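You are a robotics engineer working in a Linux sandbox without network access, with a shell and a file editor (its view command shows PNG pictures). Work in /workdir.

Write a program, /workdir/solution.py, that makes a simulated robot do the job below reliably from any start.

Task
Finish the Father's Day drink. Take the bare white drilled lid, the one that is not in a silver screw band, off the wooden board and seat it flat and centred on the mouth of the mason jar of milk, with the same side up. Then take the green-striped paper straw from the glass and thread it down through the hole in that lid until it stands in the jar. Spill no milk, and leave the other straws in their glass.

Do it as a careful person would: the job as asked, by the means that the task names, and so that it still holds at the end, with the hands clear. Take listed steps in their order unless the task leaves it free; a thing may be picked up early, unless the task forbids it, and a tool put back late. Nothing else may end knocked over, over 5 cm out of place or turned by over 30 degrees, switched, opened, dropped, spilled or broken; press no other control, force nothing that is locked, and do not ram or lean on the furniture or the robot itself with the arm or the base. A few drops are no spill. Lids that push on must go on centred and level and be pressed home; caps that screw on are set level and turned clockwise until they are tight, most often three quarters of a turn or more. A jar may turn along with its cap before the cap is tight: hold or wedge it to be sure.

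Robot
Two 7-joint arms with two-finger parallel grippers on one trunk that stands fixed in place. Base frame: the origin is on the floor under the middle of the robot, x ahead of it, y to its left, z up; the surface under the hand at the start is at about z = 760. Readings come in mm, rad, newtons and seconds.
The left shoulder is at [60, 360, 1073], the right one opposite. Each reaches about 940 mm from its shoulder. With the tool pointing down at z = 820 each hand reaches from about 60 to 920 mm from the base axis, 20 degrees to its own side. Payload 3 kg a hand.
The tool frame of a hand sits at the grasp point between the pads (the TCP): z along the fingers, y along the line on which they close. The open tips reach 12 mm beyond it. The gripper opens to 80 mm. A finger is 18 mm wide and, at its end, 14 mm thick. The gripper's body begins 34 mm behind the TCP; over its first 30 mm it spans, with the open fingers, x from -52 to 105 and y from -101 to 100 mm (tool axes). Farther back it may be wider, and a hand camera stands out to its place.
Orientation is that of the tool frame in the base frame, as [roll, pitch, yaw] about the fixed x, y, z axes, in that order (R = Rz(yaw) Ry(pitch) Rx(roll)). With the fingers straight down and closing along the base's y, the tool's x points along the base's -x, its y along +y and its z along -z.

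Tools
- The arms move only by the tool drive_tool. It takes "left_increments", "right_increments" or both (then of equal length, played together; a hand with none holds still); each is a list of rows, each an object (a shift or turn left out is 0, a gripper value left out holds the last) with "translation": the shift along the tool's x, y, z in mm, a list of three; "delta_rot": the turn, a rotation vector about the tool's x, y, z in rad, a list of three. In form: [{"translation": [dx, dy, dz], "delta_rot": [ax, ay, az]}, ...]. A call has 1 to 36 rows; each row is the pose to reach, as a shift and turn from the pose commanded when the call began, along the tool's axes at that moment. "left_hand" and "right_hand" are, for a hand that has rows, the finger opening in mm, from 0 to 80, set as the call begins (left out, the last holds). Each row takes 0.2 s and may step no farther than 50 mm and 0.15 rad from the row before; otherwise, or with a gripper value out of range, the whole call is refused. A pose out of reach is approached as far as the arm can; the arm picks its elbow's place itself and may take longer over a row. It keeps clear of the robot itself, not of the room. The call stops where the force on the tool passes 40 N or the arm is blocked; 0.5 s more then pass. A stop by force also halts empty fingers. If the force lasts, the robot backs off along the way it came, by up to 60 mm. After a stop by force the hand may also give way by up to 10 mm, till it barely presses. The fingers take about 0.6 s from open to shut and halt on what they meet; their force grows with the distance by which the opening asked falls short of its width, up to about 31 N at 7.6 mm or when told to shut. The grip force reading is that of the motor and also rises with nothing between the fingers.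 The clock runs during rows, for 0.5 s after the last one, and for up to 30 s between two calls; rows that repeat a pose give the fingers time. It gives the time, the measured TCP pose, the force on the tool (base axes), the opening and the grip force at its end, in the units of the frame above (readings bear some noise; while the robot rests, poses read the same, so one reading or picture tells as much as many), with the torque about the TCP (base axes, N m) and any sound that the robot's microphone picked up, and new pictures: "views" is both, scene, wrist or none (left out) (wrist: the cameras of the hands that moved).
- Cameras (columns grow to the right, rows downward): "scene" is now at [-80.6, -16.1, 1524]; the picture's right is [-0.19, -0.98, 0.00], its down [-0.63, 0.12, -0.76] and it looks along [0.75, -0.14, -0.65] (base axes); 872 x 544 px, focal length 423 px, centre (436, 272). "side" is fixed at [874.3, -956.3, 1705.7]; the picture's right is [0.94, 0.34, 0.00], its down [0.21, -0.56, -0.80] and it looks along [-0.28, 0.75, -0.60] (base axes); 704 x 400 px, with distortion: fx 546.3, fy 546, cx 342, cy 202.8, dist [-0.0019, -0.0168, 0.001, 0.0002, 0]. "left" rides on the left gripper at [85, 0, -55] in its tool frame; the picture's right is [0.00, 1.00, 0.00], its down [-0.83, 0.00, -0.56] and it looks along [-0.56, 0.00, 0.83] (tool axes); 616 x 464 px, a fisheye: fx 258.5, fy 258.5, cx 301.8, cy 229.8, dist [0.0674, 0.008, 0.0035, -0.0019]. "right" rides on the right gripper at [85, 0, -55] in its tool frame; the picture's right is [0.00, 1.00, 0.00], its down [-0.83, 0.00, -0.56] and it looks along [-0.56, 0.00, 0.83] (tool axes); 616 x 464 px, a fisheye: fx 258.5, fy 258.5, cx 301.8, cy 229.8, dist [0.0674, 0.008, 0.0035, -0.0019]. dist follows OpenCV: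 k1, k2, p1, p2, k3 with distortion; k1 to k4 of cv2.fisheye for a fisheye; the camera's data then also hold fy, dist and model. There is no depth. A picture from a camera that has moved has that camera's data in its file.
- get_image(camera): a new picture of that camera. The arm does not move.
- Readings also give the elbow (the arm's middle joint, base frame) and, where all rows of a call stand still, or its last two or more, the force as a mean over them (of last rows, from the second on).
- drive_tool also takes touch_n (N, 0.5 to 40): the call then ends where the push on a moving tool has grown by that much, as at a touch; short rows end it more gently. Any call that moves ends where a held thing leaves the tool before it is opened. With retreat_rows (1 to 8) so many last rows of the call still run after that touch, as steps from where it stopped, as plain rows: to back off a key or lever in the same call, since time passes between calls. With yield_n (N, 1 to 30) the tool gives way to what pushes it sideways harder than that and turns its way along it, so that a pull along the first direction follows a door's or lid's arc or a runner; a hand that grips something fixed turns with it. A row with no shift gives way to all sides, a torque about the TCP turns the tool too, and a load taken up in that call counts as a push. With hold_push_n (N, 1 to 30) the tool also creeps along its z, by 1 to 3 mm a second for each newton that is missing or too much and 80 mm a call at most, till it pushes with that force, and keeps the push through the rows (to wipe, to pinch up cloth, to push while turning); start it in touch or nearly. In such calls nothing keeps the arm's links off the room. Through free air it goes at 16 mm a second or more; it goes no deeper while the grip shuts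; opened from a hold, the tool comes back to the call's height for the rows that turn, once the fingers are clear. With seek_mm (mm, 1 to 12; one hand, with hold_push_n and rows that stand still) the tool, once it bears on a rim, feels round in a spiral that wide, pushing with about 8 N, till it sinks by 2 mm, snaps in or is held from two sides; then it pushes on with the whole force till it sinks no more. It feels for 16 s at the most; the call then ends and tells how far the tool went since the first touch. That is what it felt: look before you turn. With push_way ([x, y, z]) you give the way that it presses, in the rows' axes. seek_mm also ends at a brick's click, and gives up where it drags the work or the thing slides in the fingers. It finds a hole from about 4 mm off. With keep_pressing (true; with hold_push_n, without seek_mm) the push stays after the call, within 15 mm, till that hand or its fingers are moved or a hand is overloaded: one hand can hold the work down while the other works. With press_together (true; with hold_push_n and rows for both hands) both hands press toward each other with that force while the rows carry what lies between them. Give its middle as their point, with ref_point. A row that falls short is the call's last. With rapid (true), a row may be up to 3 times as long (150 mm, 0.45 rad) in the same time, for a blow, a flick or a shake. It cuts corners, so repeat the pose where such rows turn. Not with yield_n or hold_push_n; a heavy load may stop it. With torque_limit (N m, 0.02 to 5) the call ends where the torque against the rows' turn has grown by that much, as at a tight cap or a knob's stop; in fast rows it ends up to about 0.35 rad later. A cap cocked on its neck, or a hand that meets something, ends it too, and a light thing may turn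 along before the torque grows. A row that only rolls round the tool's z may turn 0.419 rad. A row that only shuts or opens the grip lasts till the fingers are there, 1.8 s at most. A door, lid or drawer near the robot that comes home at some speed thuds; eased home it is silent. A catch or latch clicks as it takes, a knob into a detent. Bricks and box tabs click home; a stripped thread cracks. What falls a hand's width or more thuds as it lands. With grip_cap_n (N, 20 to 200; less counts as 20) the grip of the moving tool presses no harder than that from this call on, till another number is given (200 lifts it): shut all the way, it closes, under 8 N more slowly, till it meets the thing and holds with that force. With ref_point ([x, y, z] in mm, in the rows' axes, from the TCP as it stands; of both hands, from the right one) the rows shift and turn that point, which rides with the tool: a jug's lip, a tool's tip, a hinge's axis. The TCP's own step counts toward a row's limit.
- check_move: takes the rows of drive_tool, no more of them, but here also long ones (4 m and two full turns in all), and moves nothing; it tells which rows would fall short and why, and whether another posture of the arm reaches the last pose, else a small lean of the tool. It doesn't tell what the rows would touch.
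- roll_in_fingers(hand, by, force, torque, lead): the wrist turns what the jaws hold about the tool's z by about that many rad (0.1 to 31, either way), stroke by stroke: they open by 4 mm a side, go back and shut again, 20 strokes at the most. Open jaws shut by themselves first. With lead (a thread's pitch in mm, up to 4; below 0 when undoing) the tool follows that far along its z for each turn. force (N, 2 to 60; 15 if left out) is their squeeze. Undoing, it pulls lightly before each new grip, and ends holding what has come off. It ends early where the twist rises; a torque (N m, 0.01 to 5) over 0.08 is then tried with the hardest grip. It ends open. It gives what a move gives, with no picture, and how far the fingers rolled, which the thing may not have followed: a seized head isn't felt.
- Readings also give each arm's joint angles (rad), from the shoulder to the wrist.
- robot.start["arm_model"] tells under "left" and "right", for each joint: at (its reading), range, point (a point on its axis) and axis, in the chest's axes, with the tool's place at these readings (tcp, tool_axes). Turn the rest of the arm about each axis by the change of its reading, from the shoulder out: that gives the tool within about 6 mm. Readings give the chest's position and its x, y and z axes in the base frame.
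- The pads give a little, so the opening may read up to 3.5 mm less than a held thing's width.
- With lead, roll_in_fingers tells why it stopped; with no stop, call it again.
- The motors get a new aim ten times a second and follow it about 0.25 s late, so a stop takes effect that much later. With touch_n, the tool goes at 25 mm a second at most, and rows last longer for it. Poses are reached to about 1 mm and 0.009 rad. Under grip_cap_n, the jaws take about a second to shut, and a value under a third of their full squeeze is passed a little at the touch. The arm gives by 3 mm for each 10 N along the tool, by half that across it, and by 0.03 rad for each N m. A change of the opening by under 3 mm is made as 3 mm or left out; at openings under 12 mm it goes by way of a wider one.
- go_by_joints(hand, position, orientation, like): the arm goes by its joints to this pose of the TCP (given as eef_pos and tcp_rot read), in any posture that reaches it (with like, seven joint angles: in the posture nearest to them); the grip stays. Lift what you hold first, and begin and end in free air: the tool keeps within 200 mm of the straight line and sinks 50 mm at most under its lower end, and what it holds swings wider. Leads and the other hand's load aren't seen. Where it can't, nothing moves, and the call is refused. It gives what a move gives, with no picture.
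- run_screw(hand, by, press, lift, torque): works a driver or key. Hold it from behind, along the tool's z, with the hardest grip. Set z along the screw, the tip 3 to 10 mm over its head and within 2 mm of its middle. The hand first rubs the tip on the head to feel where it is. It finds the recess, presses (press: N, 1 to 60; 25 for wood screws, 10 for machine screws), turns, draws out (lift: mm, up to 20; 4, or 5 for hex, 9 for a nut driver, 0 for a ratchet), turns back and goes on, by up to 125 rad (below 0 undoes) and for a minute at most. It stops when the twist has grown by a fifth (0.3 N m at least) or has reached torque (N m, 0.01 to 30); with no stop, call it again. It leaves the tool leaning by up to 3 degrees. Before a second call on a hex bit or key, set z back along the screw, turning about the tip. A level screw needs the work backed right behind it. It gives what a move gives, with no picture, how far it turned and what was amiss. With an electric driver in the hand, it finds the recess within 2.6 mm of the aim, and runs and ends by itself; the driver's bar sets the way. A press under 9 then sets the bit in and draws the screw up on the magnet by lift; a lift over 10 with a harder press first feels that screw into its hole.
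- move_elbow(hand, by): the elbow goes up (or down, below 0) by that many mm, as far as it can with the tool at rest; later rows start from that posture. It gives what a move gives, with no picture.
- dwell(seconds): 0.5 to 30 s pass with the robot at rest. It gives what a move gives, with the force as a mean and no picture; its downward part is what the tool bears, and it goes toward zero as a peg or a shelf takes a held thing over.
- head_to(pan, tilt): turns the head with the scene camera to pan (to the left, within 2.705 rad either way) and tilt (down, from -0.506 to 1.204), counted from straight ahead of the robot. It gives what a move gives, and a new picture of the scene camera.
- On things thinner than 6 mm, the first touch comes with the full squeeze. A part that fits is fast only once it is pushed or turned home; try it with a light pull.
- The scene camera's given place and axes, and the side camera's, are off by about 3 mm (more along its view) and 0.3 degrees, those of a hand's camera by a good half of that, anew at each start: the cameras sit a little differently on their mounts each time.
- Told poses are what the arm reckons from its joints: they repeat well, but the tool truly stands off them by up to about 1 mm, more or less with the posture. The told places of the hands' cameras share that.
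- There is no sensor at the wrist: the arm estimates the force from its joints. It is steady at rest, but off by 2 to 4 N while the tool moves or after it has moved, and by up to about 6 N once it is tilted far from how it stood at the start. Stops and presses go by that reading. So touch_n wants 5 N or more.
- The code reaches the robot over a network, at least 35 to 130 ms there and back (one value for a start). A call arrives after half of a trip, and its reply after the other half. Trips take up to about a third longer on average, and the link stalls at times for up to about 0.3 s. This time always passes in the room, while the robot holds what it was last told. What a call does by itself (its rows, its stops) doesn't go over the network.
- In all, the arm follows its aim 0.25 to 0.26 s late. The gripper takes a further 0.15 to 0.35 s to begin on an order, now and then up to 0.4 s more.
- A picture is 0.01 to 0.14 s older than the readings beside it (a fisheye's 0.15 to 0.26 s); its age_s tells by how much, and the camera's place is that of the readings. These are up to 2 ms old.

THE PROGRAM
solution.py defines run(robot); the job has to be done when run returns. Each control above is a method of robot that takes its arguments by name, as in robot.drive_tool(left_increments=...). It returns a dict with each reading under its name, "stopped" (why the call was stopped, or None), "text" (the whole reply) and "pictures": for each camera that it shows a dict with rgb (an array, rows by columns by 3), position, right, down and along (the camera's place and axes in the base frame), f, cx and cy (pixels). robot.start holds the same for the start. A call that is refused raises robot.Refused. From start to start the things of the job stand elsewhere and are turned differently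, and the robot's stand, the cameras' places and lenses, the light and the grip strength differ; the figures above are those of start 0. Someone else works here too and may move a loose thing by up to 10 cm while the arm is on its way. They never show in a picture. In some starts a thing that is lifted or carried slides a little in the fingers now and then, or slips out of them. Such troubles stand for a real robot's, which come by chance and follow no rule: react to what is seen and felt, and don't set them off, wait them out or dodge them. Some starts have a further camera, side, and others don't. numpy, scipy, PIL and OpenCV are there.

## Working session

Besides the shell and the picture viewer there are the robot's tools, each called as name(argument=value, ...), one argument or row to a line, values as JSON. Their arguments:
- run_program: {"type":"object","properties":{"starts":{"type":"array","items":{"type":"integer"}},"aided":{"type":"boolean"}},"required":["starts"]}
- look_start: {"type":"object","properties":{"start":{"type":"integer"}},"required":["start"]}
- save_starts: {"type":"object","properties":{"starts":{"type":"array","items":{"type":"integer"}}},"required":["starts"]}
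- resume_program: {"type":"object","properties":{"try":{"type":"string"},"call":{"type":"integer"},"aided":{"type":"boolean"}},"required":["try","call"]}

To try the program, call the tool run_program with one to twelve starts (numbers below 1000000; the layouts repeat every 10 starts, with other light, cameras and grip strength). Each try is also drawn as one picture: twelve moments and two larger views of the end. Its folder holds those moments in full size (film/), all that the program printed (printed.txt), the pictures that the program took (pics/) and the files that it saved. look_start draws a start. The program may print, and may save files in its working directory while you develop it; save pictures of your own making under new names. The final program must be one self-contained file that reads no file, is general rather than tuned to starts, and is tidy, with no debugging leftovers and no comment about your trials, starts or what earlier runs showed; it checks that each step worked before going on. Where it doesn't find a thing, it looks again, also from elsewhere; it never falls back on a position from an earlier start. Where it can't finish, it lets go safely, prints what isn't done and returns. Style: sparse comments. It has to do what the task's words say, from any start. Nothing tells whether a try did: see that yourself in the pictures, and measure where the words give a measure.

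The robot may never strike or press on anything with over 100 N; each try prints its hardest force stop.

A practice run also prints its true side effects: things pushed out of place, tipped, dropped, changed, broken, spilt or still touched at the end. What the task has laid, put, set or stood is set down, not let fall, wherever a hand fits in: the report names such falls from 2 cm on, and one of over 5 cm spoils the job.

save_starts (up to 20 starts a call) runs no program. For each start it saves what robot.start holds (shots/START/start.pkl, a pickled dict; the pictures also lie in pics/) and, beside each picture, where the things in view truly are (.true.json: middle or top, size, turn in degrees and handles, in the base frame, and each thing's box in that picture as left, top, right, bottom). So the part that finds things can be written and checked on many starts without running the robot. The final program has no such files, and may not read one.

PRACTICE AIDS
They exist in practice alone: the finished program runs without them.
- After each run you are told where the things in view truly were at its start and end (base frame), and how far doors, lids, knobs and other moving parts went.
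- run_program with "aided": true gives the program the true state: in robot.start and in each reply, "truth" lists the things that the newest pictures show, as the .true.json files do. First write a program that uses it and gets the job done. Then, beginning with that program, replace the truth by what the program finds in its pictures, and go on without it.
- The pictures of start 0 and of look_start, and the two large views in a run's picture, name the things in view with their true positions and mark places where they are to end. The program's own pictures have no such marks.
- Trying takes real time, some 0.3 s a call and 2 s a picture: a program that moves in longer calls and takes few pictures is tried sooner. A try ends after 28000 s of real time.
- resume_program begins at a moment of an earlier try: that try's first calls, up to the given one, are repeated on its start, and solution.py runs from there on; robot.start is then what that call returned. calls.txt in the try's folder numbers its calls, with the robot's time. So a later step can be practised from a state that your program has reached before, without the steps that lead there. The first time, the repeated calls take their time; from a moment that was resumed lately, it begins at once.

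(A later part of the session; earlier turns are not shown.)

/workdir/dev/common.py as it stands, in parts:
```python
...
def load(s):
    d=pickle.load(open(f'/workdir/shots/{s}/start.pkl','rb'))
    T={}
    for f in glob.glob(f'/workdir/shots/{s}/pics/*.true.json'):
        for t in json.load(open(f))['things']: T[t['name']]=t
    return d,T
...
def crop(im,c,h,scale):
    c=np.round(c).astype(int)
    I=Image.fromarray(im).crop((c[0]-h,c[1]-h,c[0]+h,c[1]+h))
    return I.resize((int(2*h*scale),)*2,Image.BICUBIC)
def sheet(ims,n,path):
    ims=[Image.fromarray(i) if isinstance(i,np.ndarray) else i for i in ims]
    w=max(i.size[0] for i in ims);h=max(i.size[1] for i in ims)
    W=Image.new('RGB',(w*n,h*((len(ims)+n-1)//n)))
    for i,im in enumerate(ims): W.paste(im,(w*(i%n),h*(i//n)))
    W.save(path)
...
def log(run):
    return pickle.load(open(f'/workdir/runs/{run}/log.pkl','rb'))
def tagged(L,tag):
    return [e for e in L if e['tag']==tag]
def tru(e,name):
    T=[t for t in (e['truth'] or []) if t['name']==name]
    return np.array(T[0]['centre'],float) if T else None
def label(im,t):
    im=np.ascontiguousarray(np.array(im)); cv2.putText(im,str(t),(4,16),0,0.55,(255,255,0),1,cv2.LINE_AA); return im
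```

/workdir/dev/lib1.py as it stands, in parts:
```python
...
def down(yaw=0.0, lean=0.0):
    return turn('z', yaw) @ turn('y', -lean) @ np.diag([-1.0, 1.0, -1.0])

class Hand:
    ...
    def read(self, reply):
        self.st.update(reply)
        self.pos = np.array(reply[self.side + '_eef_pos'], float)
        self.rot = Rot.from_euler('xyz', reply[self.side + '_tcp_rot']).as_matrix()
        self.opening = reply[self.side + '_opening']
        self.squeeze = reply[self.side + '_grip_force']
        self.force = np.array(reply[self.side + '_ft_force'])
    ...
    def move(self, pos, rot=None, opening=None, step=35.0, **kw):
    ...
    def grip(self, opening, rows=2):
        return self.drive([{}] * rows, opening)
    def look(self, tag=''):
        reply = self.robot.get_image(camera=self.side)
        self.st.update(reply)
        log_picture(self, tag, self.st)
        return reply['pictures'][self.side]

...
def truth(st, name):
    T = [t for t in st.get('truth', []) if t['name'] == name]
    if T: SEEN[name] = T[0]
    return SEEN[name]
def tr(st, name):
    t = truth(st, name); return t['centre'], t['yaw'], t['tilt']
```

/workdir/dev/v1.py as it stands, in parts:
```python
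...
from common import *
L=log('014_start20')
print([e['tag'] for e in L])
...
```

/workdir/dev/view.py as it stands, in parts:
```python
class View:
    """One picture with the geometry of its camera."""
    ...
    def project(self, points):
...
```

View /tmp/a.png

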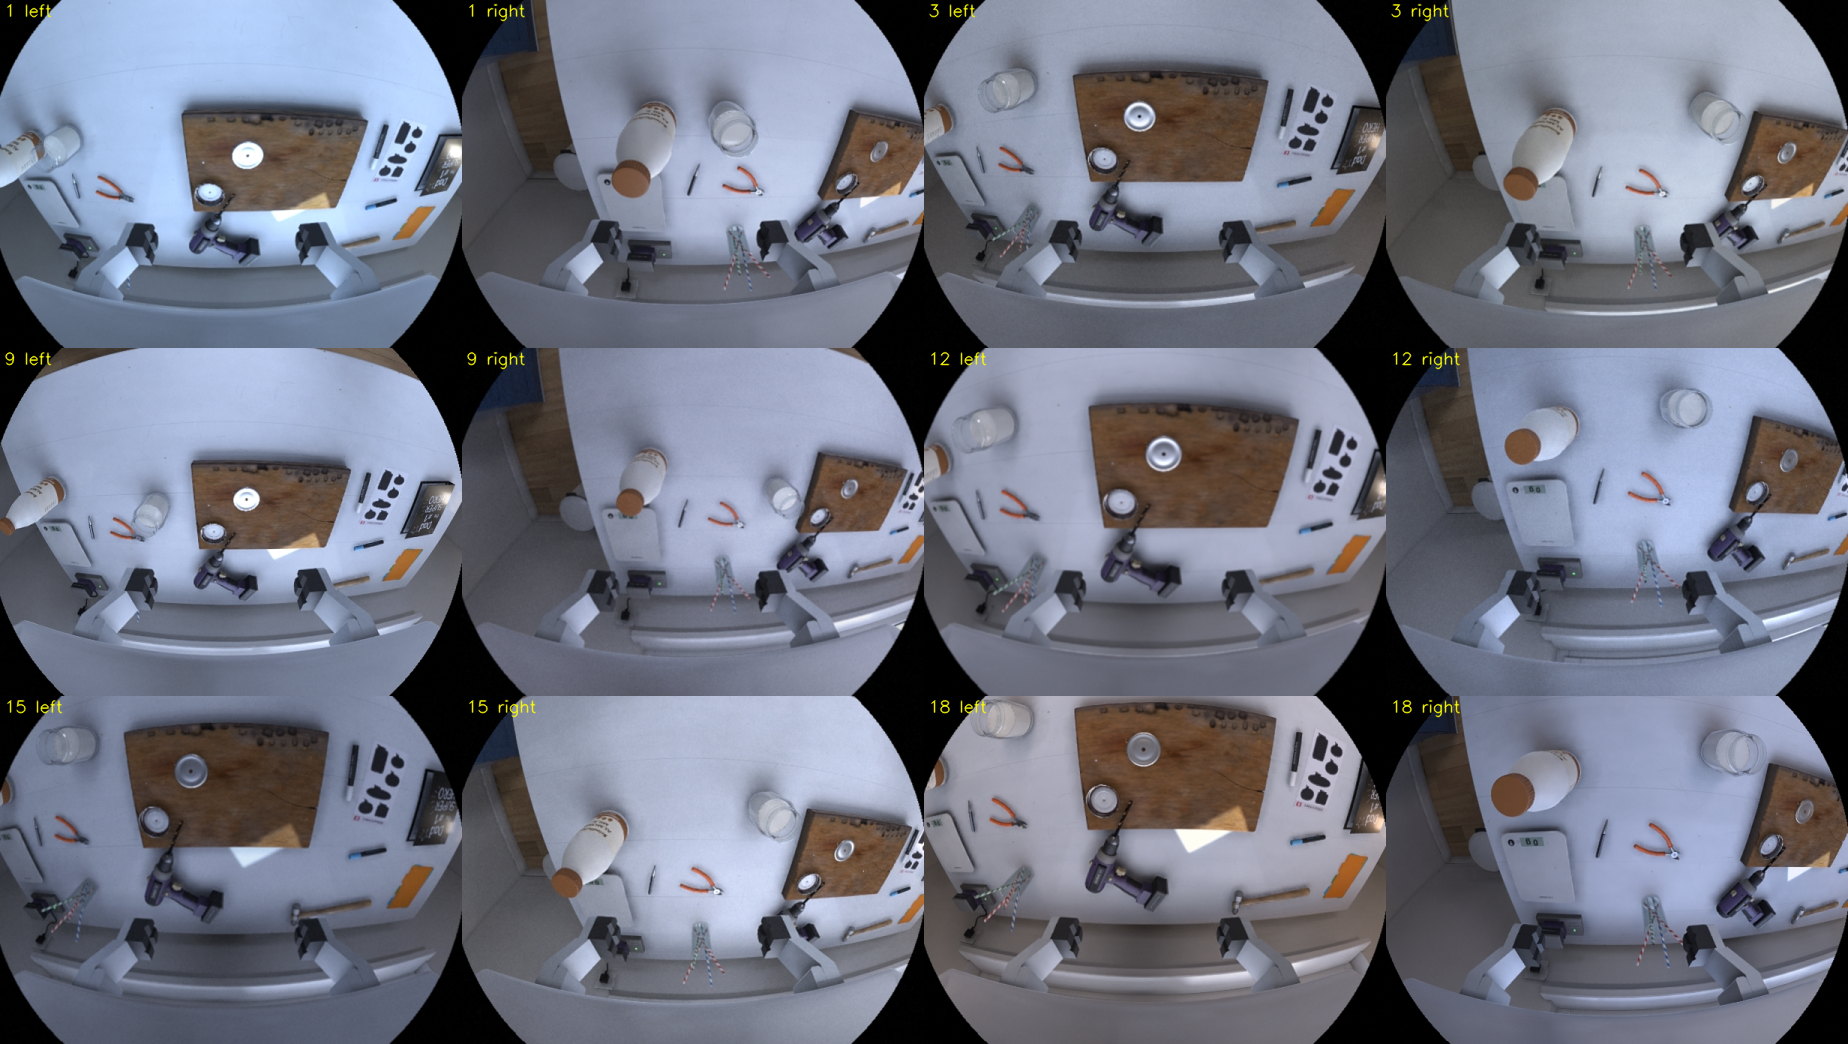

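```bash
cd /workdir && cat > dev/p1.py <<'E'
import sys; sys.path.insert(0,'dev')
from common import *
from scipy import ndimage
import time
exec(open('dev/view.py').read())
def grid(lo,hi,cell,z):
    xs=np.arange(lo[0],hi[0],cell); ys=np.arange(lo[1],hi[1],cell)
    X,Y=np.meshgrid(xs,ys,indexing='ij')
    return np.stack([X,Y,np.full_like(X,z)],-1)
def flat(v,P):
    at=v.project(P).astype(np.float32)
    return cv2.remap(v.log,at[...,0],at[...,1],cv2.INTER_LINEAR,borderMode=cv2.BORDER_REPLICATE)
def rings(img,r,cell,g0=0.012,blur=0.8):
    g=cv2.GaussianBlur(img.mean(-1),(0,0),blur)
    gx,gy=np.gradient(g,cell)
    n=gx*gx+gy*gy+g0*g0
    a,b=(gx*gx-gy*gy)/n,2*gx*gy/n
    k=int(r/cell+4); X,Y=np.mgrid[-k:k+1,-k:k+1]*cell
    d=np.hypot(X,Y); w=np.exp(-0.5*((d-r)/(0.7*cell))**2); w/=w.sum(); t=2*np.arctan2(Y,X)
    return cv2.filter2D(a,-1,(w*np.cos(t)).astype(np.float32))+cv2.filter2D(b,-1,(w*np.sin(t)).astype(np.float32))
if __name__=='__main__':
  lo,hi,cell=(330,-520),(900,420),1.5
  for s in range(20):
    d,T=load(s); jar=np.array(T['mason jar']['centre']); lid=np.array(T['drilled jar lid']['centre'])
    t0=time.time(); out=[]
    tot=0
    for cam in ('left','right','scene'):
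        v=View(d['pictures'][cam]); S=[]
        for z,r in ((830,35),(879,30.5)):
            P=grid(lo,hi,cell,z); S.append(rings(flat(v,P),r,cell,0.004))
        near=np.hypot(*(P[...,:2]-jar[:2]).transpose(2,0,1))
        for q in S+[S[0]+S[1]]: out.append('%.2f/%.2f'%(q[near<4].max(),q[near>25].max()))
        out.append('|'); tot=tot+S[0]+S[1]
    print(s,' '.join(out),'%.2f/%.2f'%(tot[near<4].max(),tot[near>25].max()),round(time.time()-t0,2))
E
python dev/p1.py
```

```text
0 0.68/0.76 0.59/0.77 1.23/1.10 | 0.77/0.81 0.76/0.80 1.43/1.13 | 0.82/0.66 0.61/0.94 1.32/1.07 | 3.52/1.37 0.38
1 0.78/0.74 0.37/0.73 0.95/1.09 | 0.77/0.75 0.74/0.71 1.45/0.95 | 0.38/0.95 0.39/0.97 0.62/0.99 | 2.91/1.39 0.33
2 0.77/0.76 0.49/0.77 1.14/1.41 | 0.75/0.82 0.75/0.80 1.40/0.97 | 0.88/0.88 0.54/0.98 1.38/1.10 | 3.76/1.47 0.31
3 0.71/0.77 0.44/0.74 1.03/1.02 | 0.67/0.77 0.63/0.77 1.29/1.08 | 0.64/0.78 0.47/0.96 1.10/1.15 | 3.20/1.28 0.31
4 0.64/0.77 0.38/0.74 0.90/0.95 | 0.91/0.83 0.77/0.85 1.61/0.97 | 0.73/0.83 0.31/0.94 0.96/1.01 | 3.13/1.37 0.32
5 0.68/0.73 0.55/0.73 1.22/1.23 | 0.75/0.80 0.66/0.78 1.37/0.96 | 0.87/0.73 0.48/0.97 1.29/1.13 | 3.48/1.62 0.32
6 0.64/0.74 0.49/0.74 1.02/1.11 | 0.78/0.76 0.72/0.77 1.43/0.89 | 0.41/0.69 0.39/0.92 0.80/1.18 | 2.84/1.23 0.29
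7 0.75/0.72 0.42/0.70 1.10/1.08 | 0.71/0.78 0.50/0.76 1.19/1.06 | 0.37/0.60 0.28/0.84 0.57/1.00 | 2.84/1.20 0.3
8 0.76/0.72 0.49/0.79 1.23/1.33 | 0.75/0.83 0.72/0.83 1.29/1.03 | 0.87/0.88 0.62/0.96 1.38/1.13 | 3.67/1.52 0.29
9 0.74/0.68 0.56/0.76 1.28/1.06 | 0.90/0.77 0.59/0.91 1.46/1.19 | 0.90/0.95 0.37/0.98 1.24/1.14 | 3.86/1.69 0.32
10 0.48/0.75 0.43/0.77 0.86/1.05 | 0.82/0.80 0.76/0.80 1.42/1.01 | 0.90/0.89 0.56/0.98 1.44/1.22 | 3.49/1.81 0.28
11 0.78/0.75 0.32/0.77 0.98/1.12 | 0.68/0.84 0.71/0.86 1.35/0.98 | 0.59/0.96 0.26/0.98 0.80/0.96 | 2.66/1.39 0.32
12 0.67/0.77 0.37/0.74 0.96/1.15 | 0.76/0.80 0.78/0.79 1.47/0.94 | 0.75/0.84 0.53/0.98 1.28/1.13 | 3.48/1.56 0.31
13 0.74/0.81 0.62/0.89 1.29/1.23 | 0.76/0.76 0.76/0.81 1.51/0.98 | 0.83/0.67 0.48/0.87 1.16/1.07 | 3.86/1.74 0.31
14 0.37/0.82 0.44/0.79 0.81/1.27 | 0.77/0.96 0.82/0.96 1.58/1.10 | 0.44/0.95 0.47/0.98 0.91/1.00 | 2.76/1.68 0.29
15 0.63/0.71 0.44/0.71 0.99/1.14 | 0.62/0.75 0.56/0.73 1.18/1.01 | 0.46/0.63 0.45/0.93 0.85/1.13 | 2.66/1.28 0.31
16 0.67/0.73 0.47/0.74 1.10/1.11 | 0.69/0.86 0.66/0.86 1.24/1.15 | 0.77/0.88 0.64/0.96 1.32/1.19 | 3.16/1.65 0.3
17 0.74/0.75 0.46/0.74 1.19/1.13 | 0.71/0.77 0.54/0.72 1.23/1.05 | 0.44/0.78 0.23/0.97 0.58/1.06 | 2.56/1.27 0.32
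18 0.77/0.70 0.49/0.76 1.27/1.29 | 0.66/0.78 0.54/0.73 1.20/1.09 | 0.87/0.93 0.54/0.98 1.39/1.17 | 3.39/1.58 0.3
19 0.59/0.74 0.29/0.73 0.86/0.87 | 0.88/0.83 0.58/0.90 1.42/1.09 | 0.85/0.96 0.35/0.98 1.19/1.20 | 2.92/1.60 0.29
```

```bash
cd /workdir && cat > dev/p2.py <<'E'
exec(open('dev/p1.py').read().split("if __name__")[0])
lo,hi,cell=(330,-520),(900,520),1.5
ims=[]
for s in range(20):
    d,T=load(s); band=np.array(T['screw band']['centre']); lid=np.array(T['drilled jar lid']['centre'])
    if s==0: print({k:[q for q in p if q!='rgb'] for k,p in d['pictures'].items()})
    assert 'dist' not in d['pictures']['scene']
    out=[]; tot=0
    P=grid(lo,hi,cell,796)
    near=np.hypot(*(P[...,:2]-lid[:2]).transpose(2,0,1)); nb=np.hypot(*(P[...,:2]-band[:2]).transpose(2,0,1))
    for cam in ('left','right','scene'):
        v=View(d['pictures'][cam]); F=flat(v,P)
        S=[rings(F,33.5,cell,0.012),rings(F,4,cell,0.03)]
        for q in S: out.append('%.2f/%.2f/%.2f'%(q[near<4].max(),q[nb<20].max(),q[(near>25)&(nb>20)].max()))
        out.append('|'); tot=tot+S[0]+0.5*S[1]
        if s%2==0 and cam=='left':
            for c in (lid,band):
                ims.append(np.clip(np.exp(flat(v,grid(c[:2]-55,c[:2]+55,0.5,796)))-12,0,255).astype(np.uint8))
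    q=tot
    print(s,' '.join(out),'%.2f/%.2f/%.2f'%(q[near<4].max(),q[nb<20].max(),q[(near>25)&(nb>20)].max()))
sheet(ims,8,'/tmp/a.png')
E
python dev/p2.py
```

```text
{'scene': ['position', 'right', 'down', 'along', 'f', 'cx', 'cy', 'age_s'], 'right': ['position', 'right', 'down', 'along', 'f', 'cx', 'cy', 'fy', 'dist', 'model', 'age_s'], 'left': ['position', 'right', 'down', 'along', 'f', 'cx', 'cy', 'fy', 'dist', 'model', 'age_s'], 'side': ['position', 'right', 'down', 'along', 'f', 'cx', 'cy', 'fy', 'dist', 'model', 'age_s']}
0 0.97/0.72/0.43 0.78/0.58/0.82 | 0.91/0.72/0.66 0.69/0.54/0.81 | 0.94/0.61/0.61 0.70/0.70/0.77 | 2.59/1.83/1.15
1 0.98/0.68/0.54 0.83/0.56/0.79 | 0.87/0.75/0.63 0.70/0.34/0.80 | 0.84/0.64/0.59 0.10/0.20/0.80 | 3.16/1.66/1.08
2 0.94/0.75/0.46 0.90/0.55/0.81 | 0.87/0.75/0.59 0.57/0.48/0.78 | 0.98/0.64/0.60 0.85/0.52/0.77 | 3.14/1.81/1.09
3 0.97/0.74/0.44 0.92/0.61/0.71 | 0.86/0.74/0.51 0.68/0.50/0.81 | 0.89/0.60/0.72 0.05/0.58/0.86 | 2.96/1.86/1.33
4 0.98/0.73/0.45 0.85/0.52/0.78 | 0.80/0.72/0.71 0.60/0.53/0.83 | 0.92/0.69/0.46 0.74/0.59/0.81 | 2.98/1.75/1.08
5 0.96/0.72/0.58 0.93/0.68/0.81 | 0.93/0.69/0.55 0.73/0.60/0.82 | 0.83/0.64/0.59 0.51/0.65/0.78 | 3.32/1.93/1.17
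6 0.95/0.76/0.45 0.85/0.71/0.72 | 0.87/0.71/0.66 0.64/0.38/0.81 | 0.68/0.67/0.70 0.09/0.74/0.82 | 2.44/1.83/1.24
7 0.99/0.78/0.44 0.91/0.55/0.78 | 0.86/0.77/0.50 0.71/0.41/0.78 | 0.55/0.62/0.64 0.06/0.68/0.76 | 2.83/2.17/1.13
8 0.94/0.77/0.50 0.90/0.46/0.79 | 0.91/0.72/0.57 0.80/0.55/0.84 | 0.95/0.71/0.68 0.81/0.59/0.81 | 3.51/1.82/1.10Traceback (most recent call last):
  File "/workdir/dev/p2.py", line 5, in <module>
    d,T=load(s); band=np.array(T['screw band']['centre']); lid=np.array(T['drilled jar lid']['centre'])
                               ~^^^^^^^^^^^^^^
KeyError: 'screw band'
```

View /tmp/a.png

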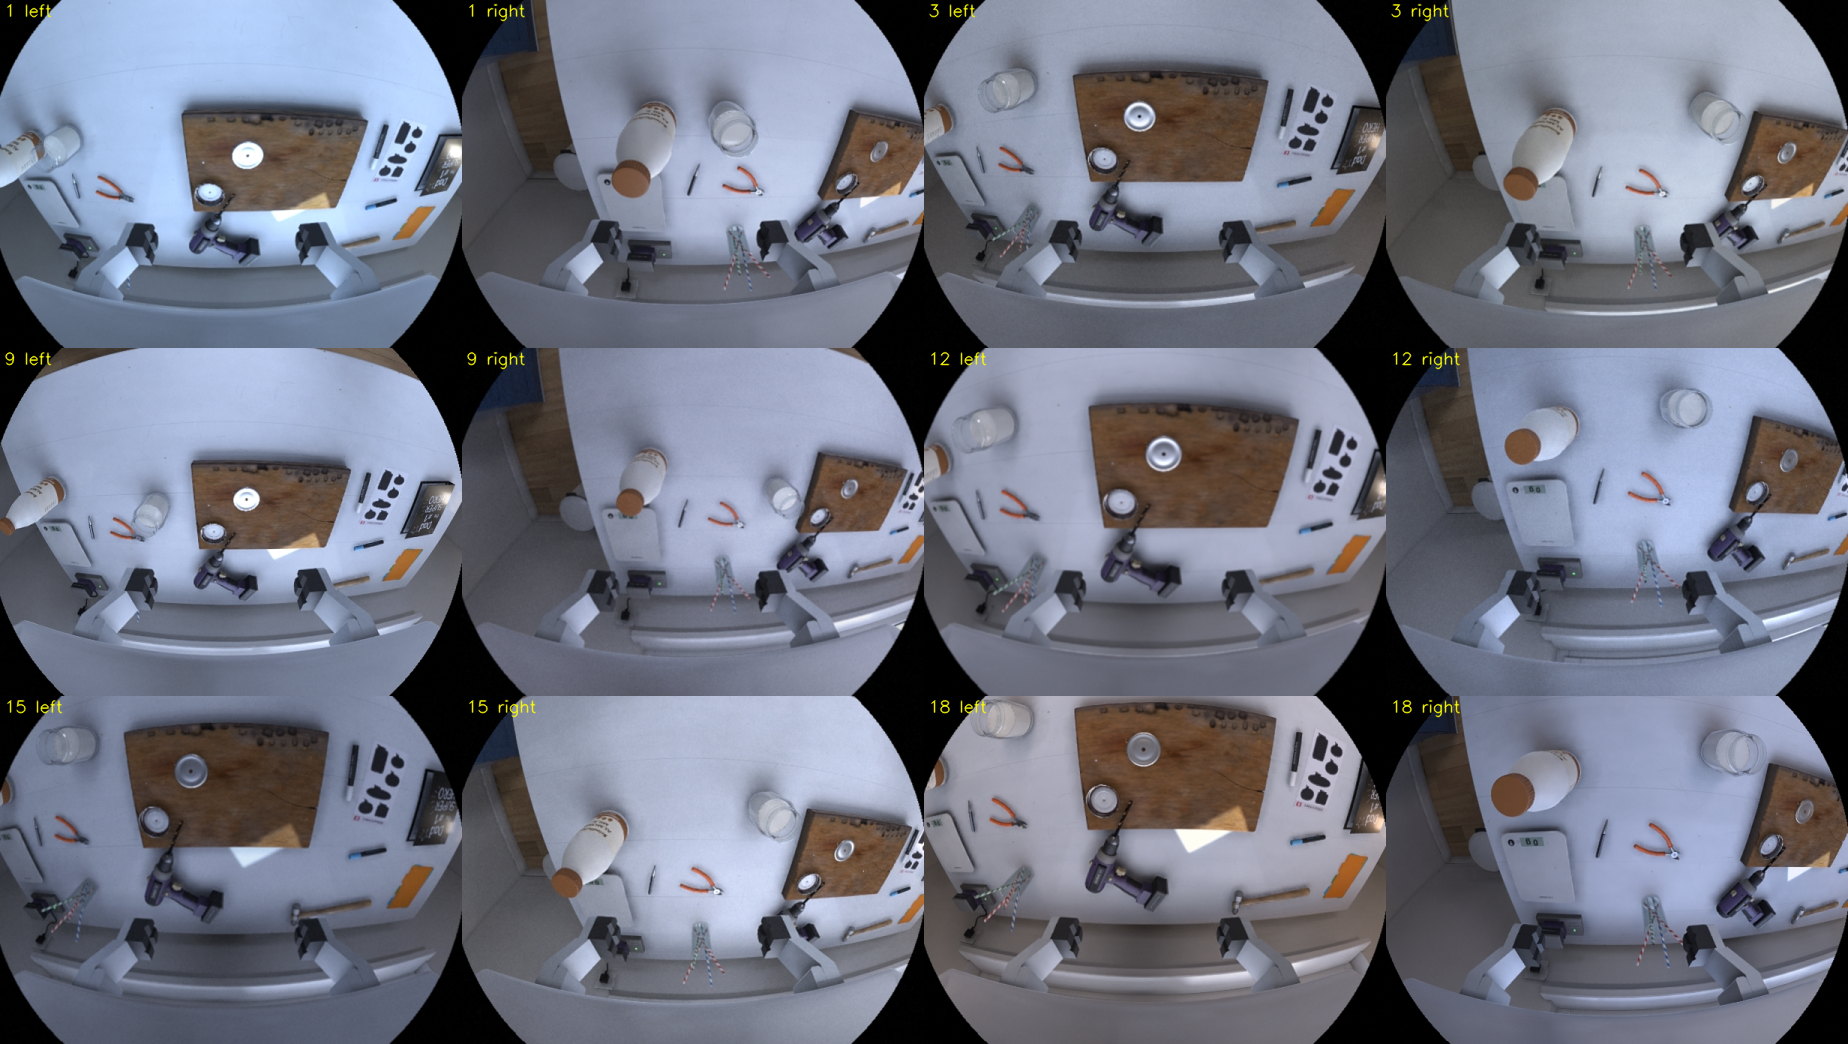

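```bash
cd /workdir && cat > dev/v3.py <<'E'
import sys; sys.path.insert(0,'dev')
from common import *
ims=[]
def green(rgb):
    l=np.log(cv2.GaussianBlur(rgb.astype(np.float32),(0,0),0.7)+12)
    m=l.mean(-1); ref=np.median(l[(m>np.percentile(m,50))],0); l=l-ref
    return np.minimum(l[...,1]-l[...,0],l[...,1]-l[...,2]+0.0)
for run in ('014_start20','017_start25'):
  L=log(run)
  E=[e for e in L if e['tag'] in ('survey','straw70','straw20')]
  for e in (E[0],E[1],E[2],E[4]):
    ims.append(label(e['pic']['rgb'],e['tag']))
  for e in (E[0],E[1],E[2],E[4]):
    g=green(e['pic']['rgb']); ims.append(np.repeat(np.clip(g*1200,0,255).astype(np.uint8)[...,None],3,-1))
ims=[cv2.resize(i,(462,348),interpolation=cv2.INTER_AREA) for i in ims]
sheet(ims,4,'/tmp/a.png')
E
python dev/v3.py
```

```text
(no output)
```

View /tmp/a.png

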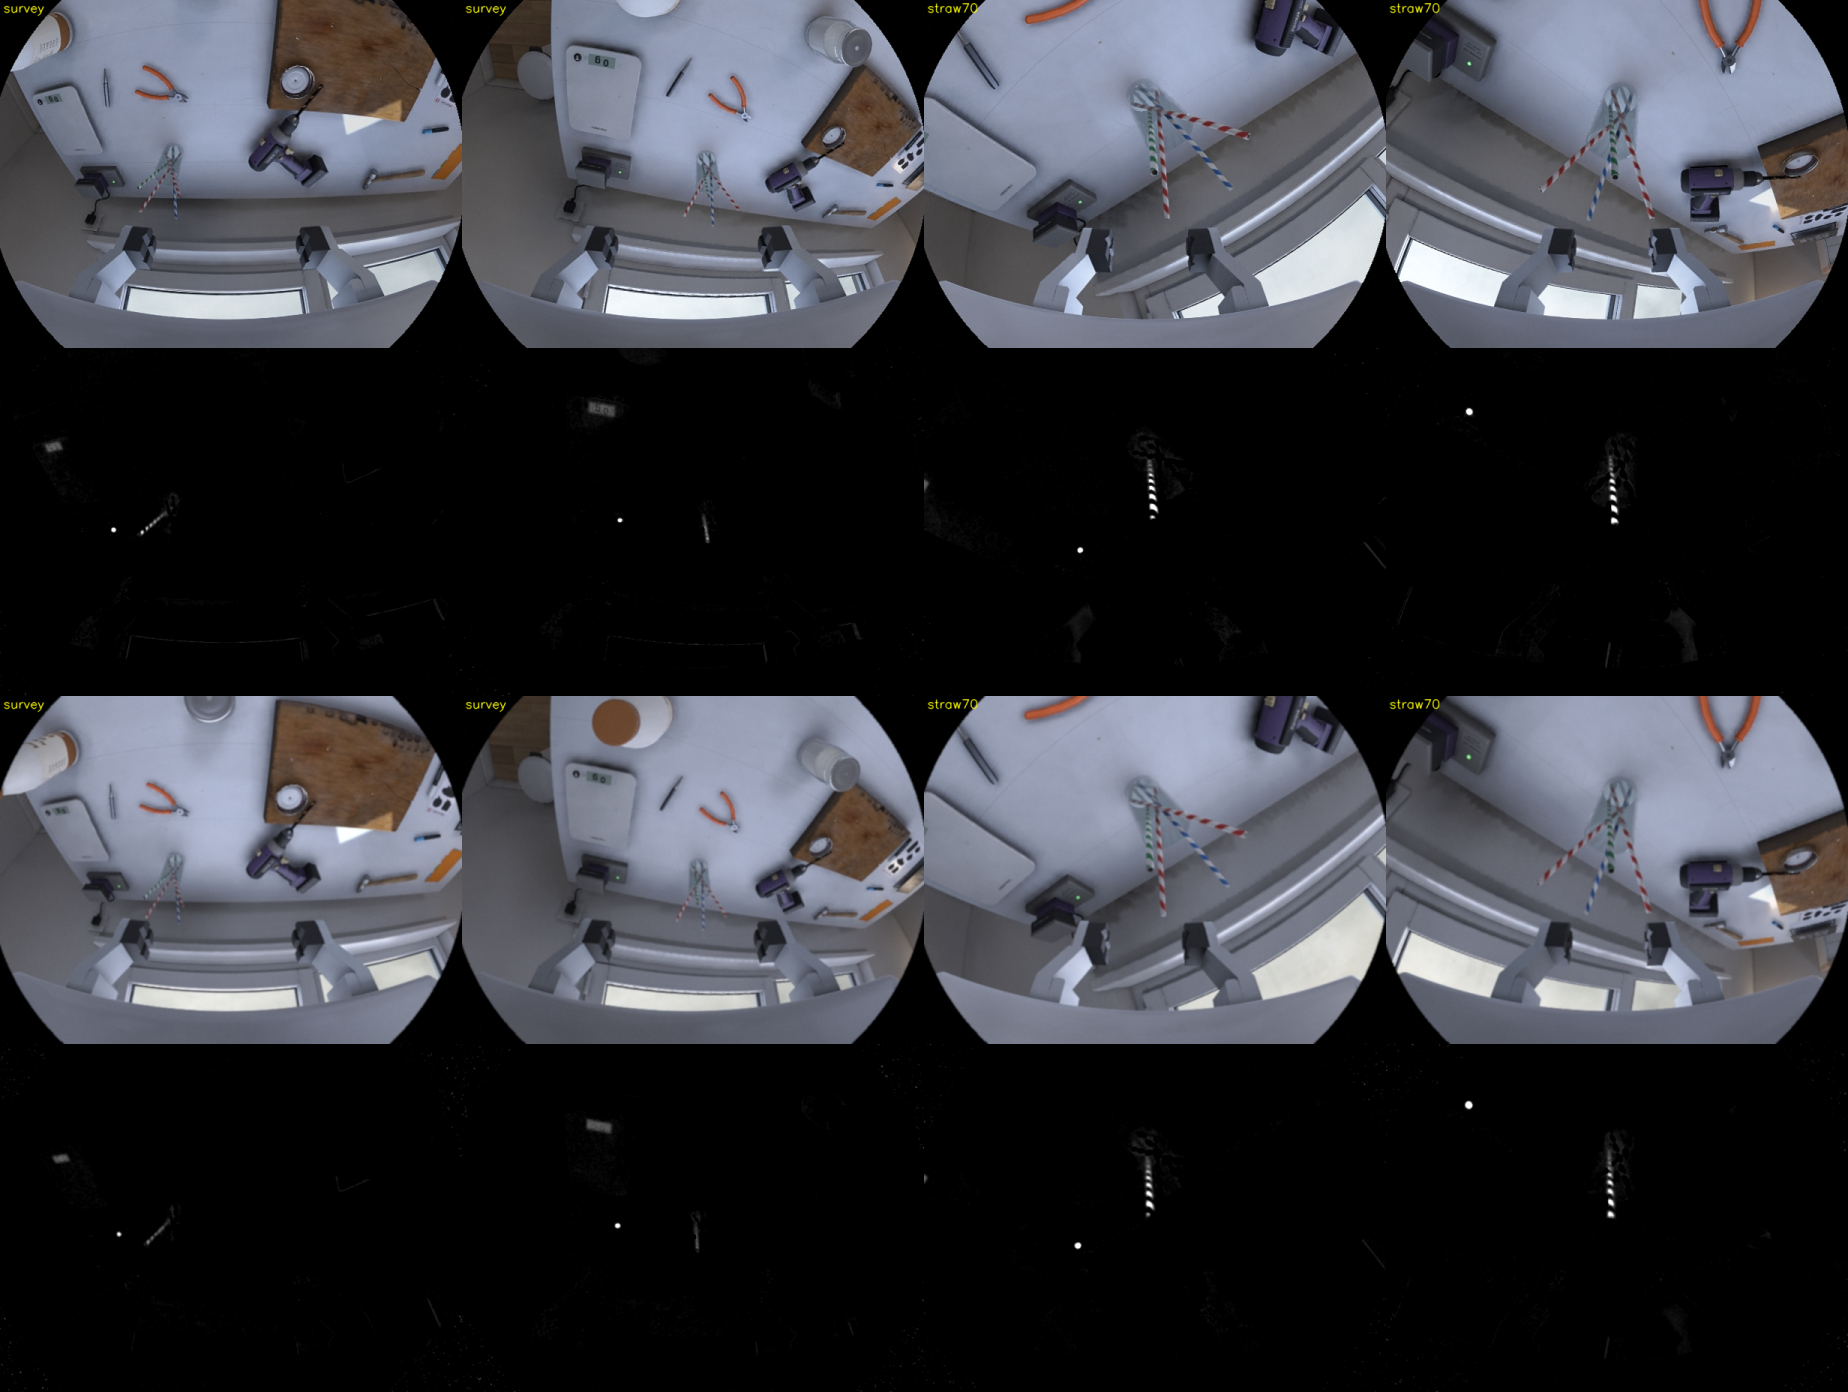

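```bash
cd /workdir && cat > dev/v4.py <<'E'
import sys; sys.path.insert(0,'dev')
from common import *
ims=[]
for run,tags in (('014_start20',('l55','l25','l6','lin','r55','r25','r6','rin')),('017_start25',('l25','r25','seatedtop','jartop')),('017_start21',('l25','r25','seatedtop','jartop'))):
  L=log(run); c=tru(tagged(L,'seatedtop')[0],'drilled jar lid')+[0,0,2]
  for t in tags:
    e=tagged(L,t)[0]
    ims.append(label(crop(e['pic']['rgb'],project(e['pic'],c+[0,0,8 if t[0]=='l' else 0]),56,4),t))
sheet(ims,4,'/tmp/a.png')
E
python dev/v4.py
```

```text
(no output)
```

View /tmp/a.png

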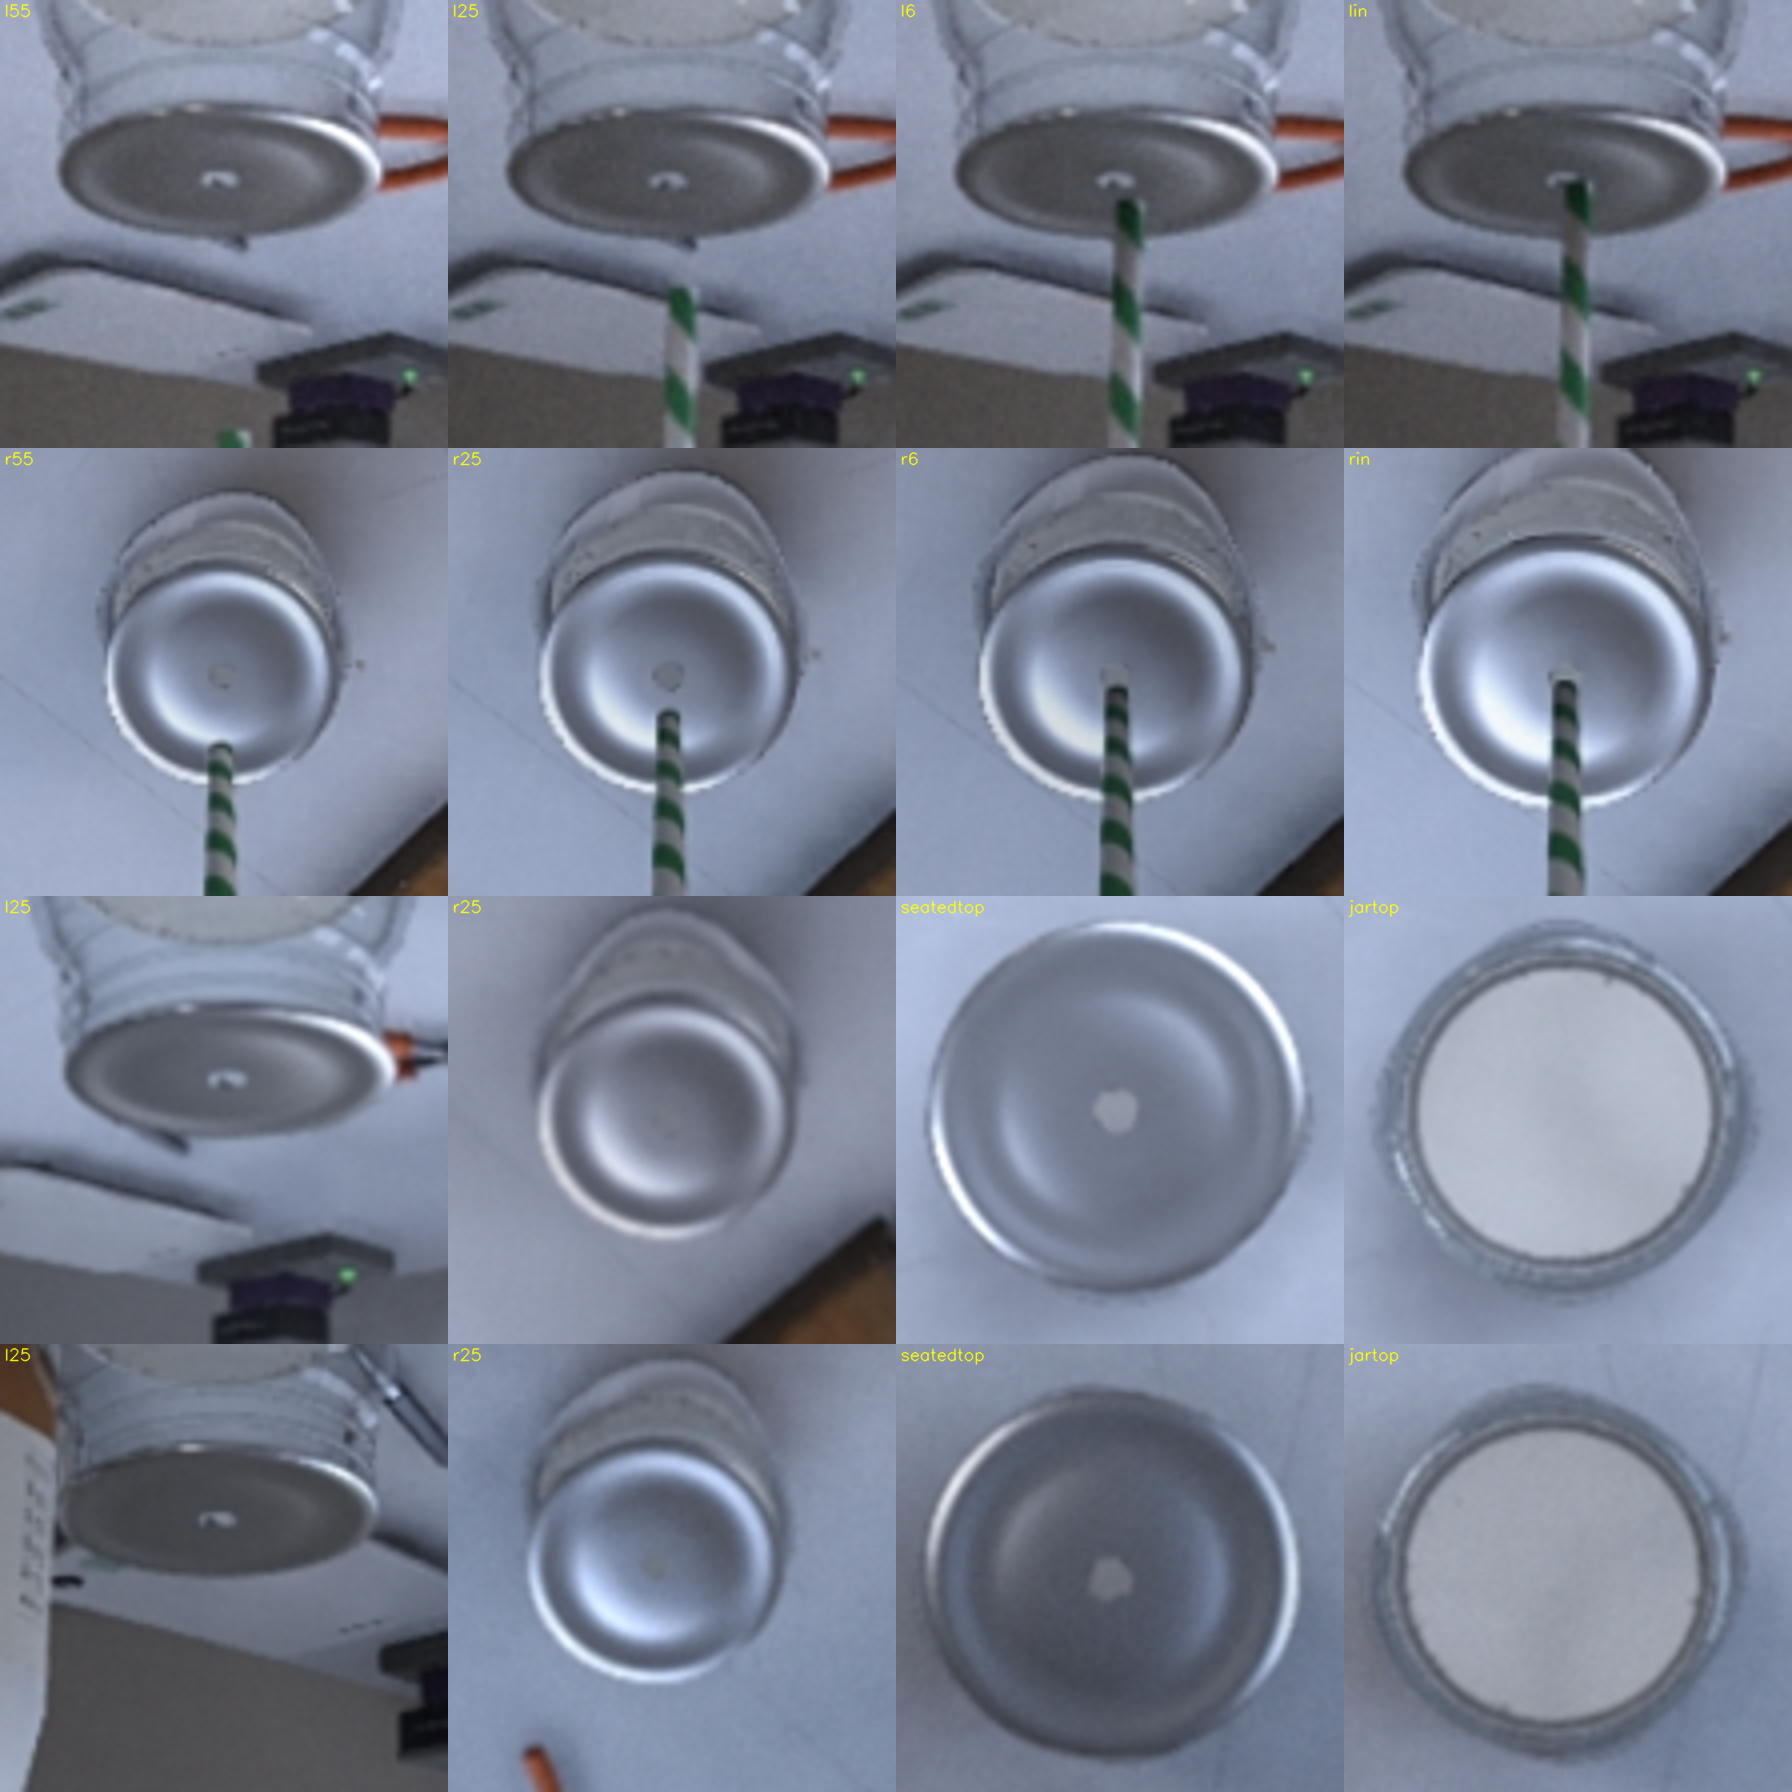

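```bash
cd /workdir && cat > dev/e18.py <<'E'
def run(robot):
    st = {}
    H, R = Hand(robot, 'left', st), Hand(robot, 'right', st); LID = 'drilled jar lid'
    R.move([430, -450, 1150], down())
    jar = np.array(truth(st, 'mason jar')['centre'], float)
    Q = down(-1.7)
    for trial in range(6):
        H.look(); u = truth(st, LID); lid = np.array(u['centre'], float)
        print(trial, u['centre'], u['tilt'])
        if u['tilt'] > 5 or np.hypot(*(lid - jar)[:2]) < 130: break
        H.move([lid[0], lid[1], 950], Q, opening=80); H.move(lid + [0, 0, 30])
        H.move(lid + [0, 0, 11.5], step=6)
        H.grip(62, 4)
        H.move([lid[0], lid[1], 910], step=45)
        if trial == 0:
            for k in range(6):
                if H.squeeze > 5: H.move([lid[0], lid[1] + 60 * (1 - k % 2), 910], step=20)
        if H.squeeze > 5: H.move([jar[0], jar[1], 908], step=45)
        if H.squeeze > 5: H.move([jar[0], jar[1], 894], step=7)
        held = H.squeeze > 5
        H.grip(80, 2); H.move([H.pos[0], H.pos[1], 1030])
        if held: print('seated', tr(st, LID)); break
E
cat dev/lib1.py dev/e18.py > solution.py
```

```text
(no output)
```

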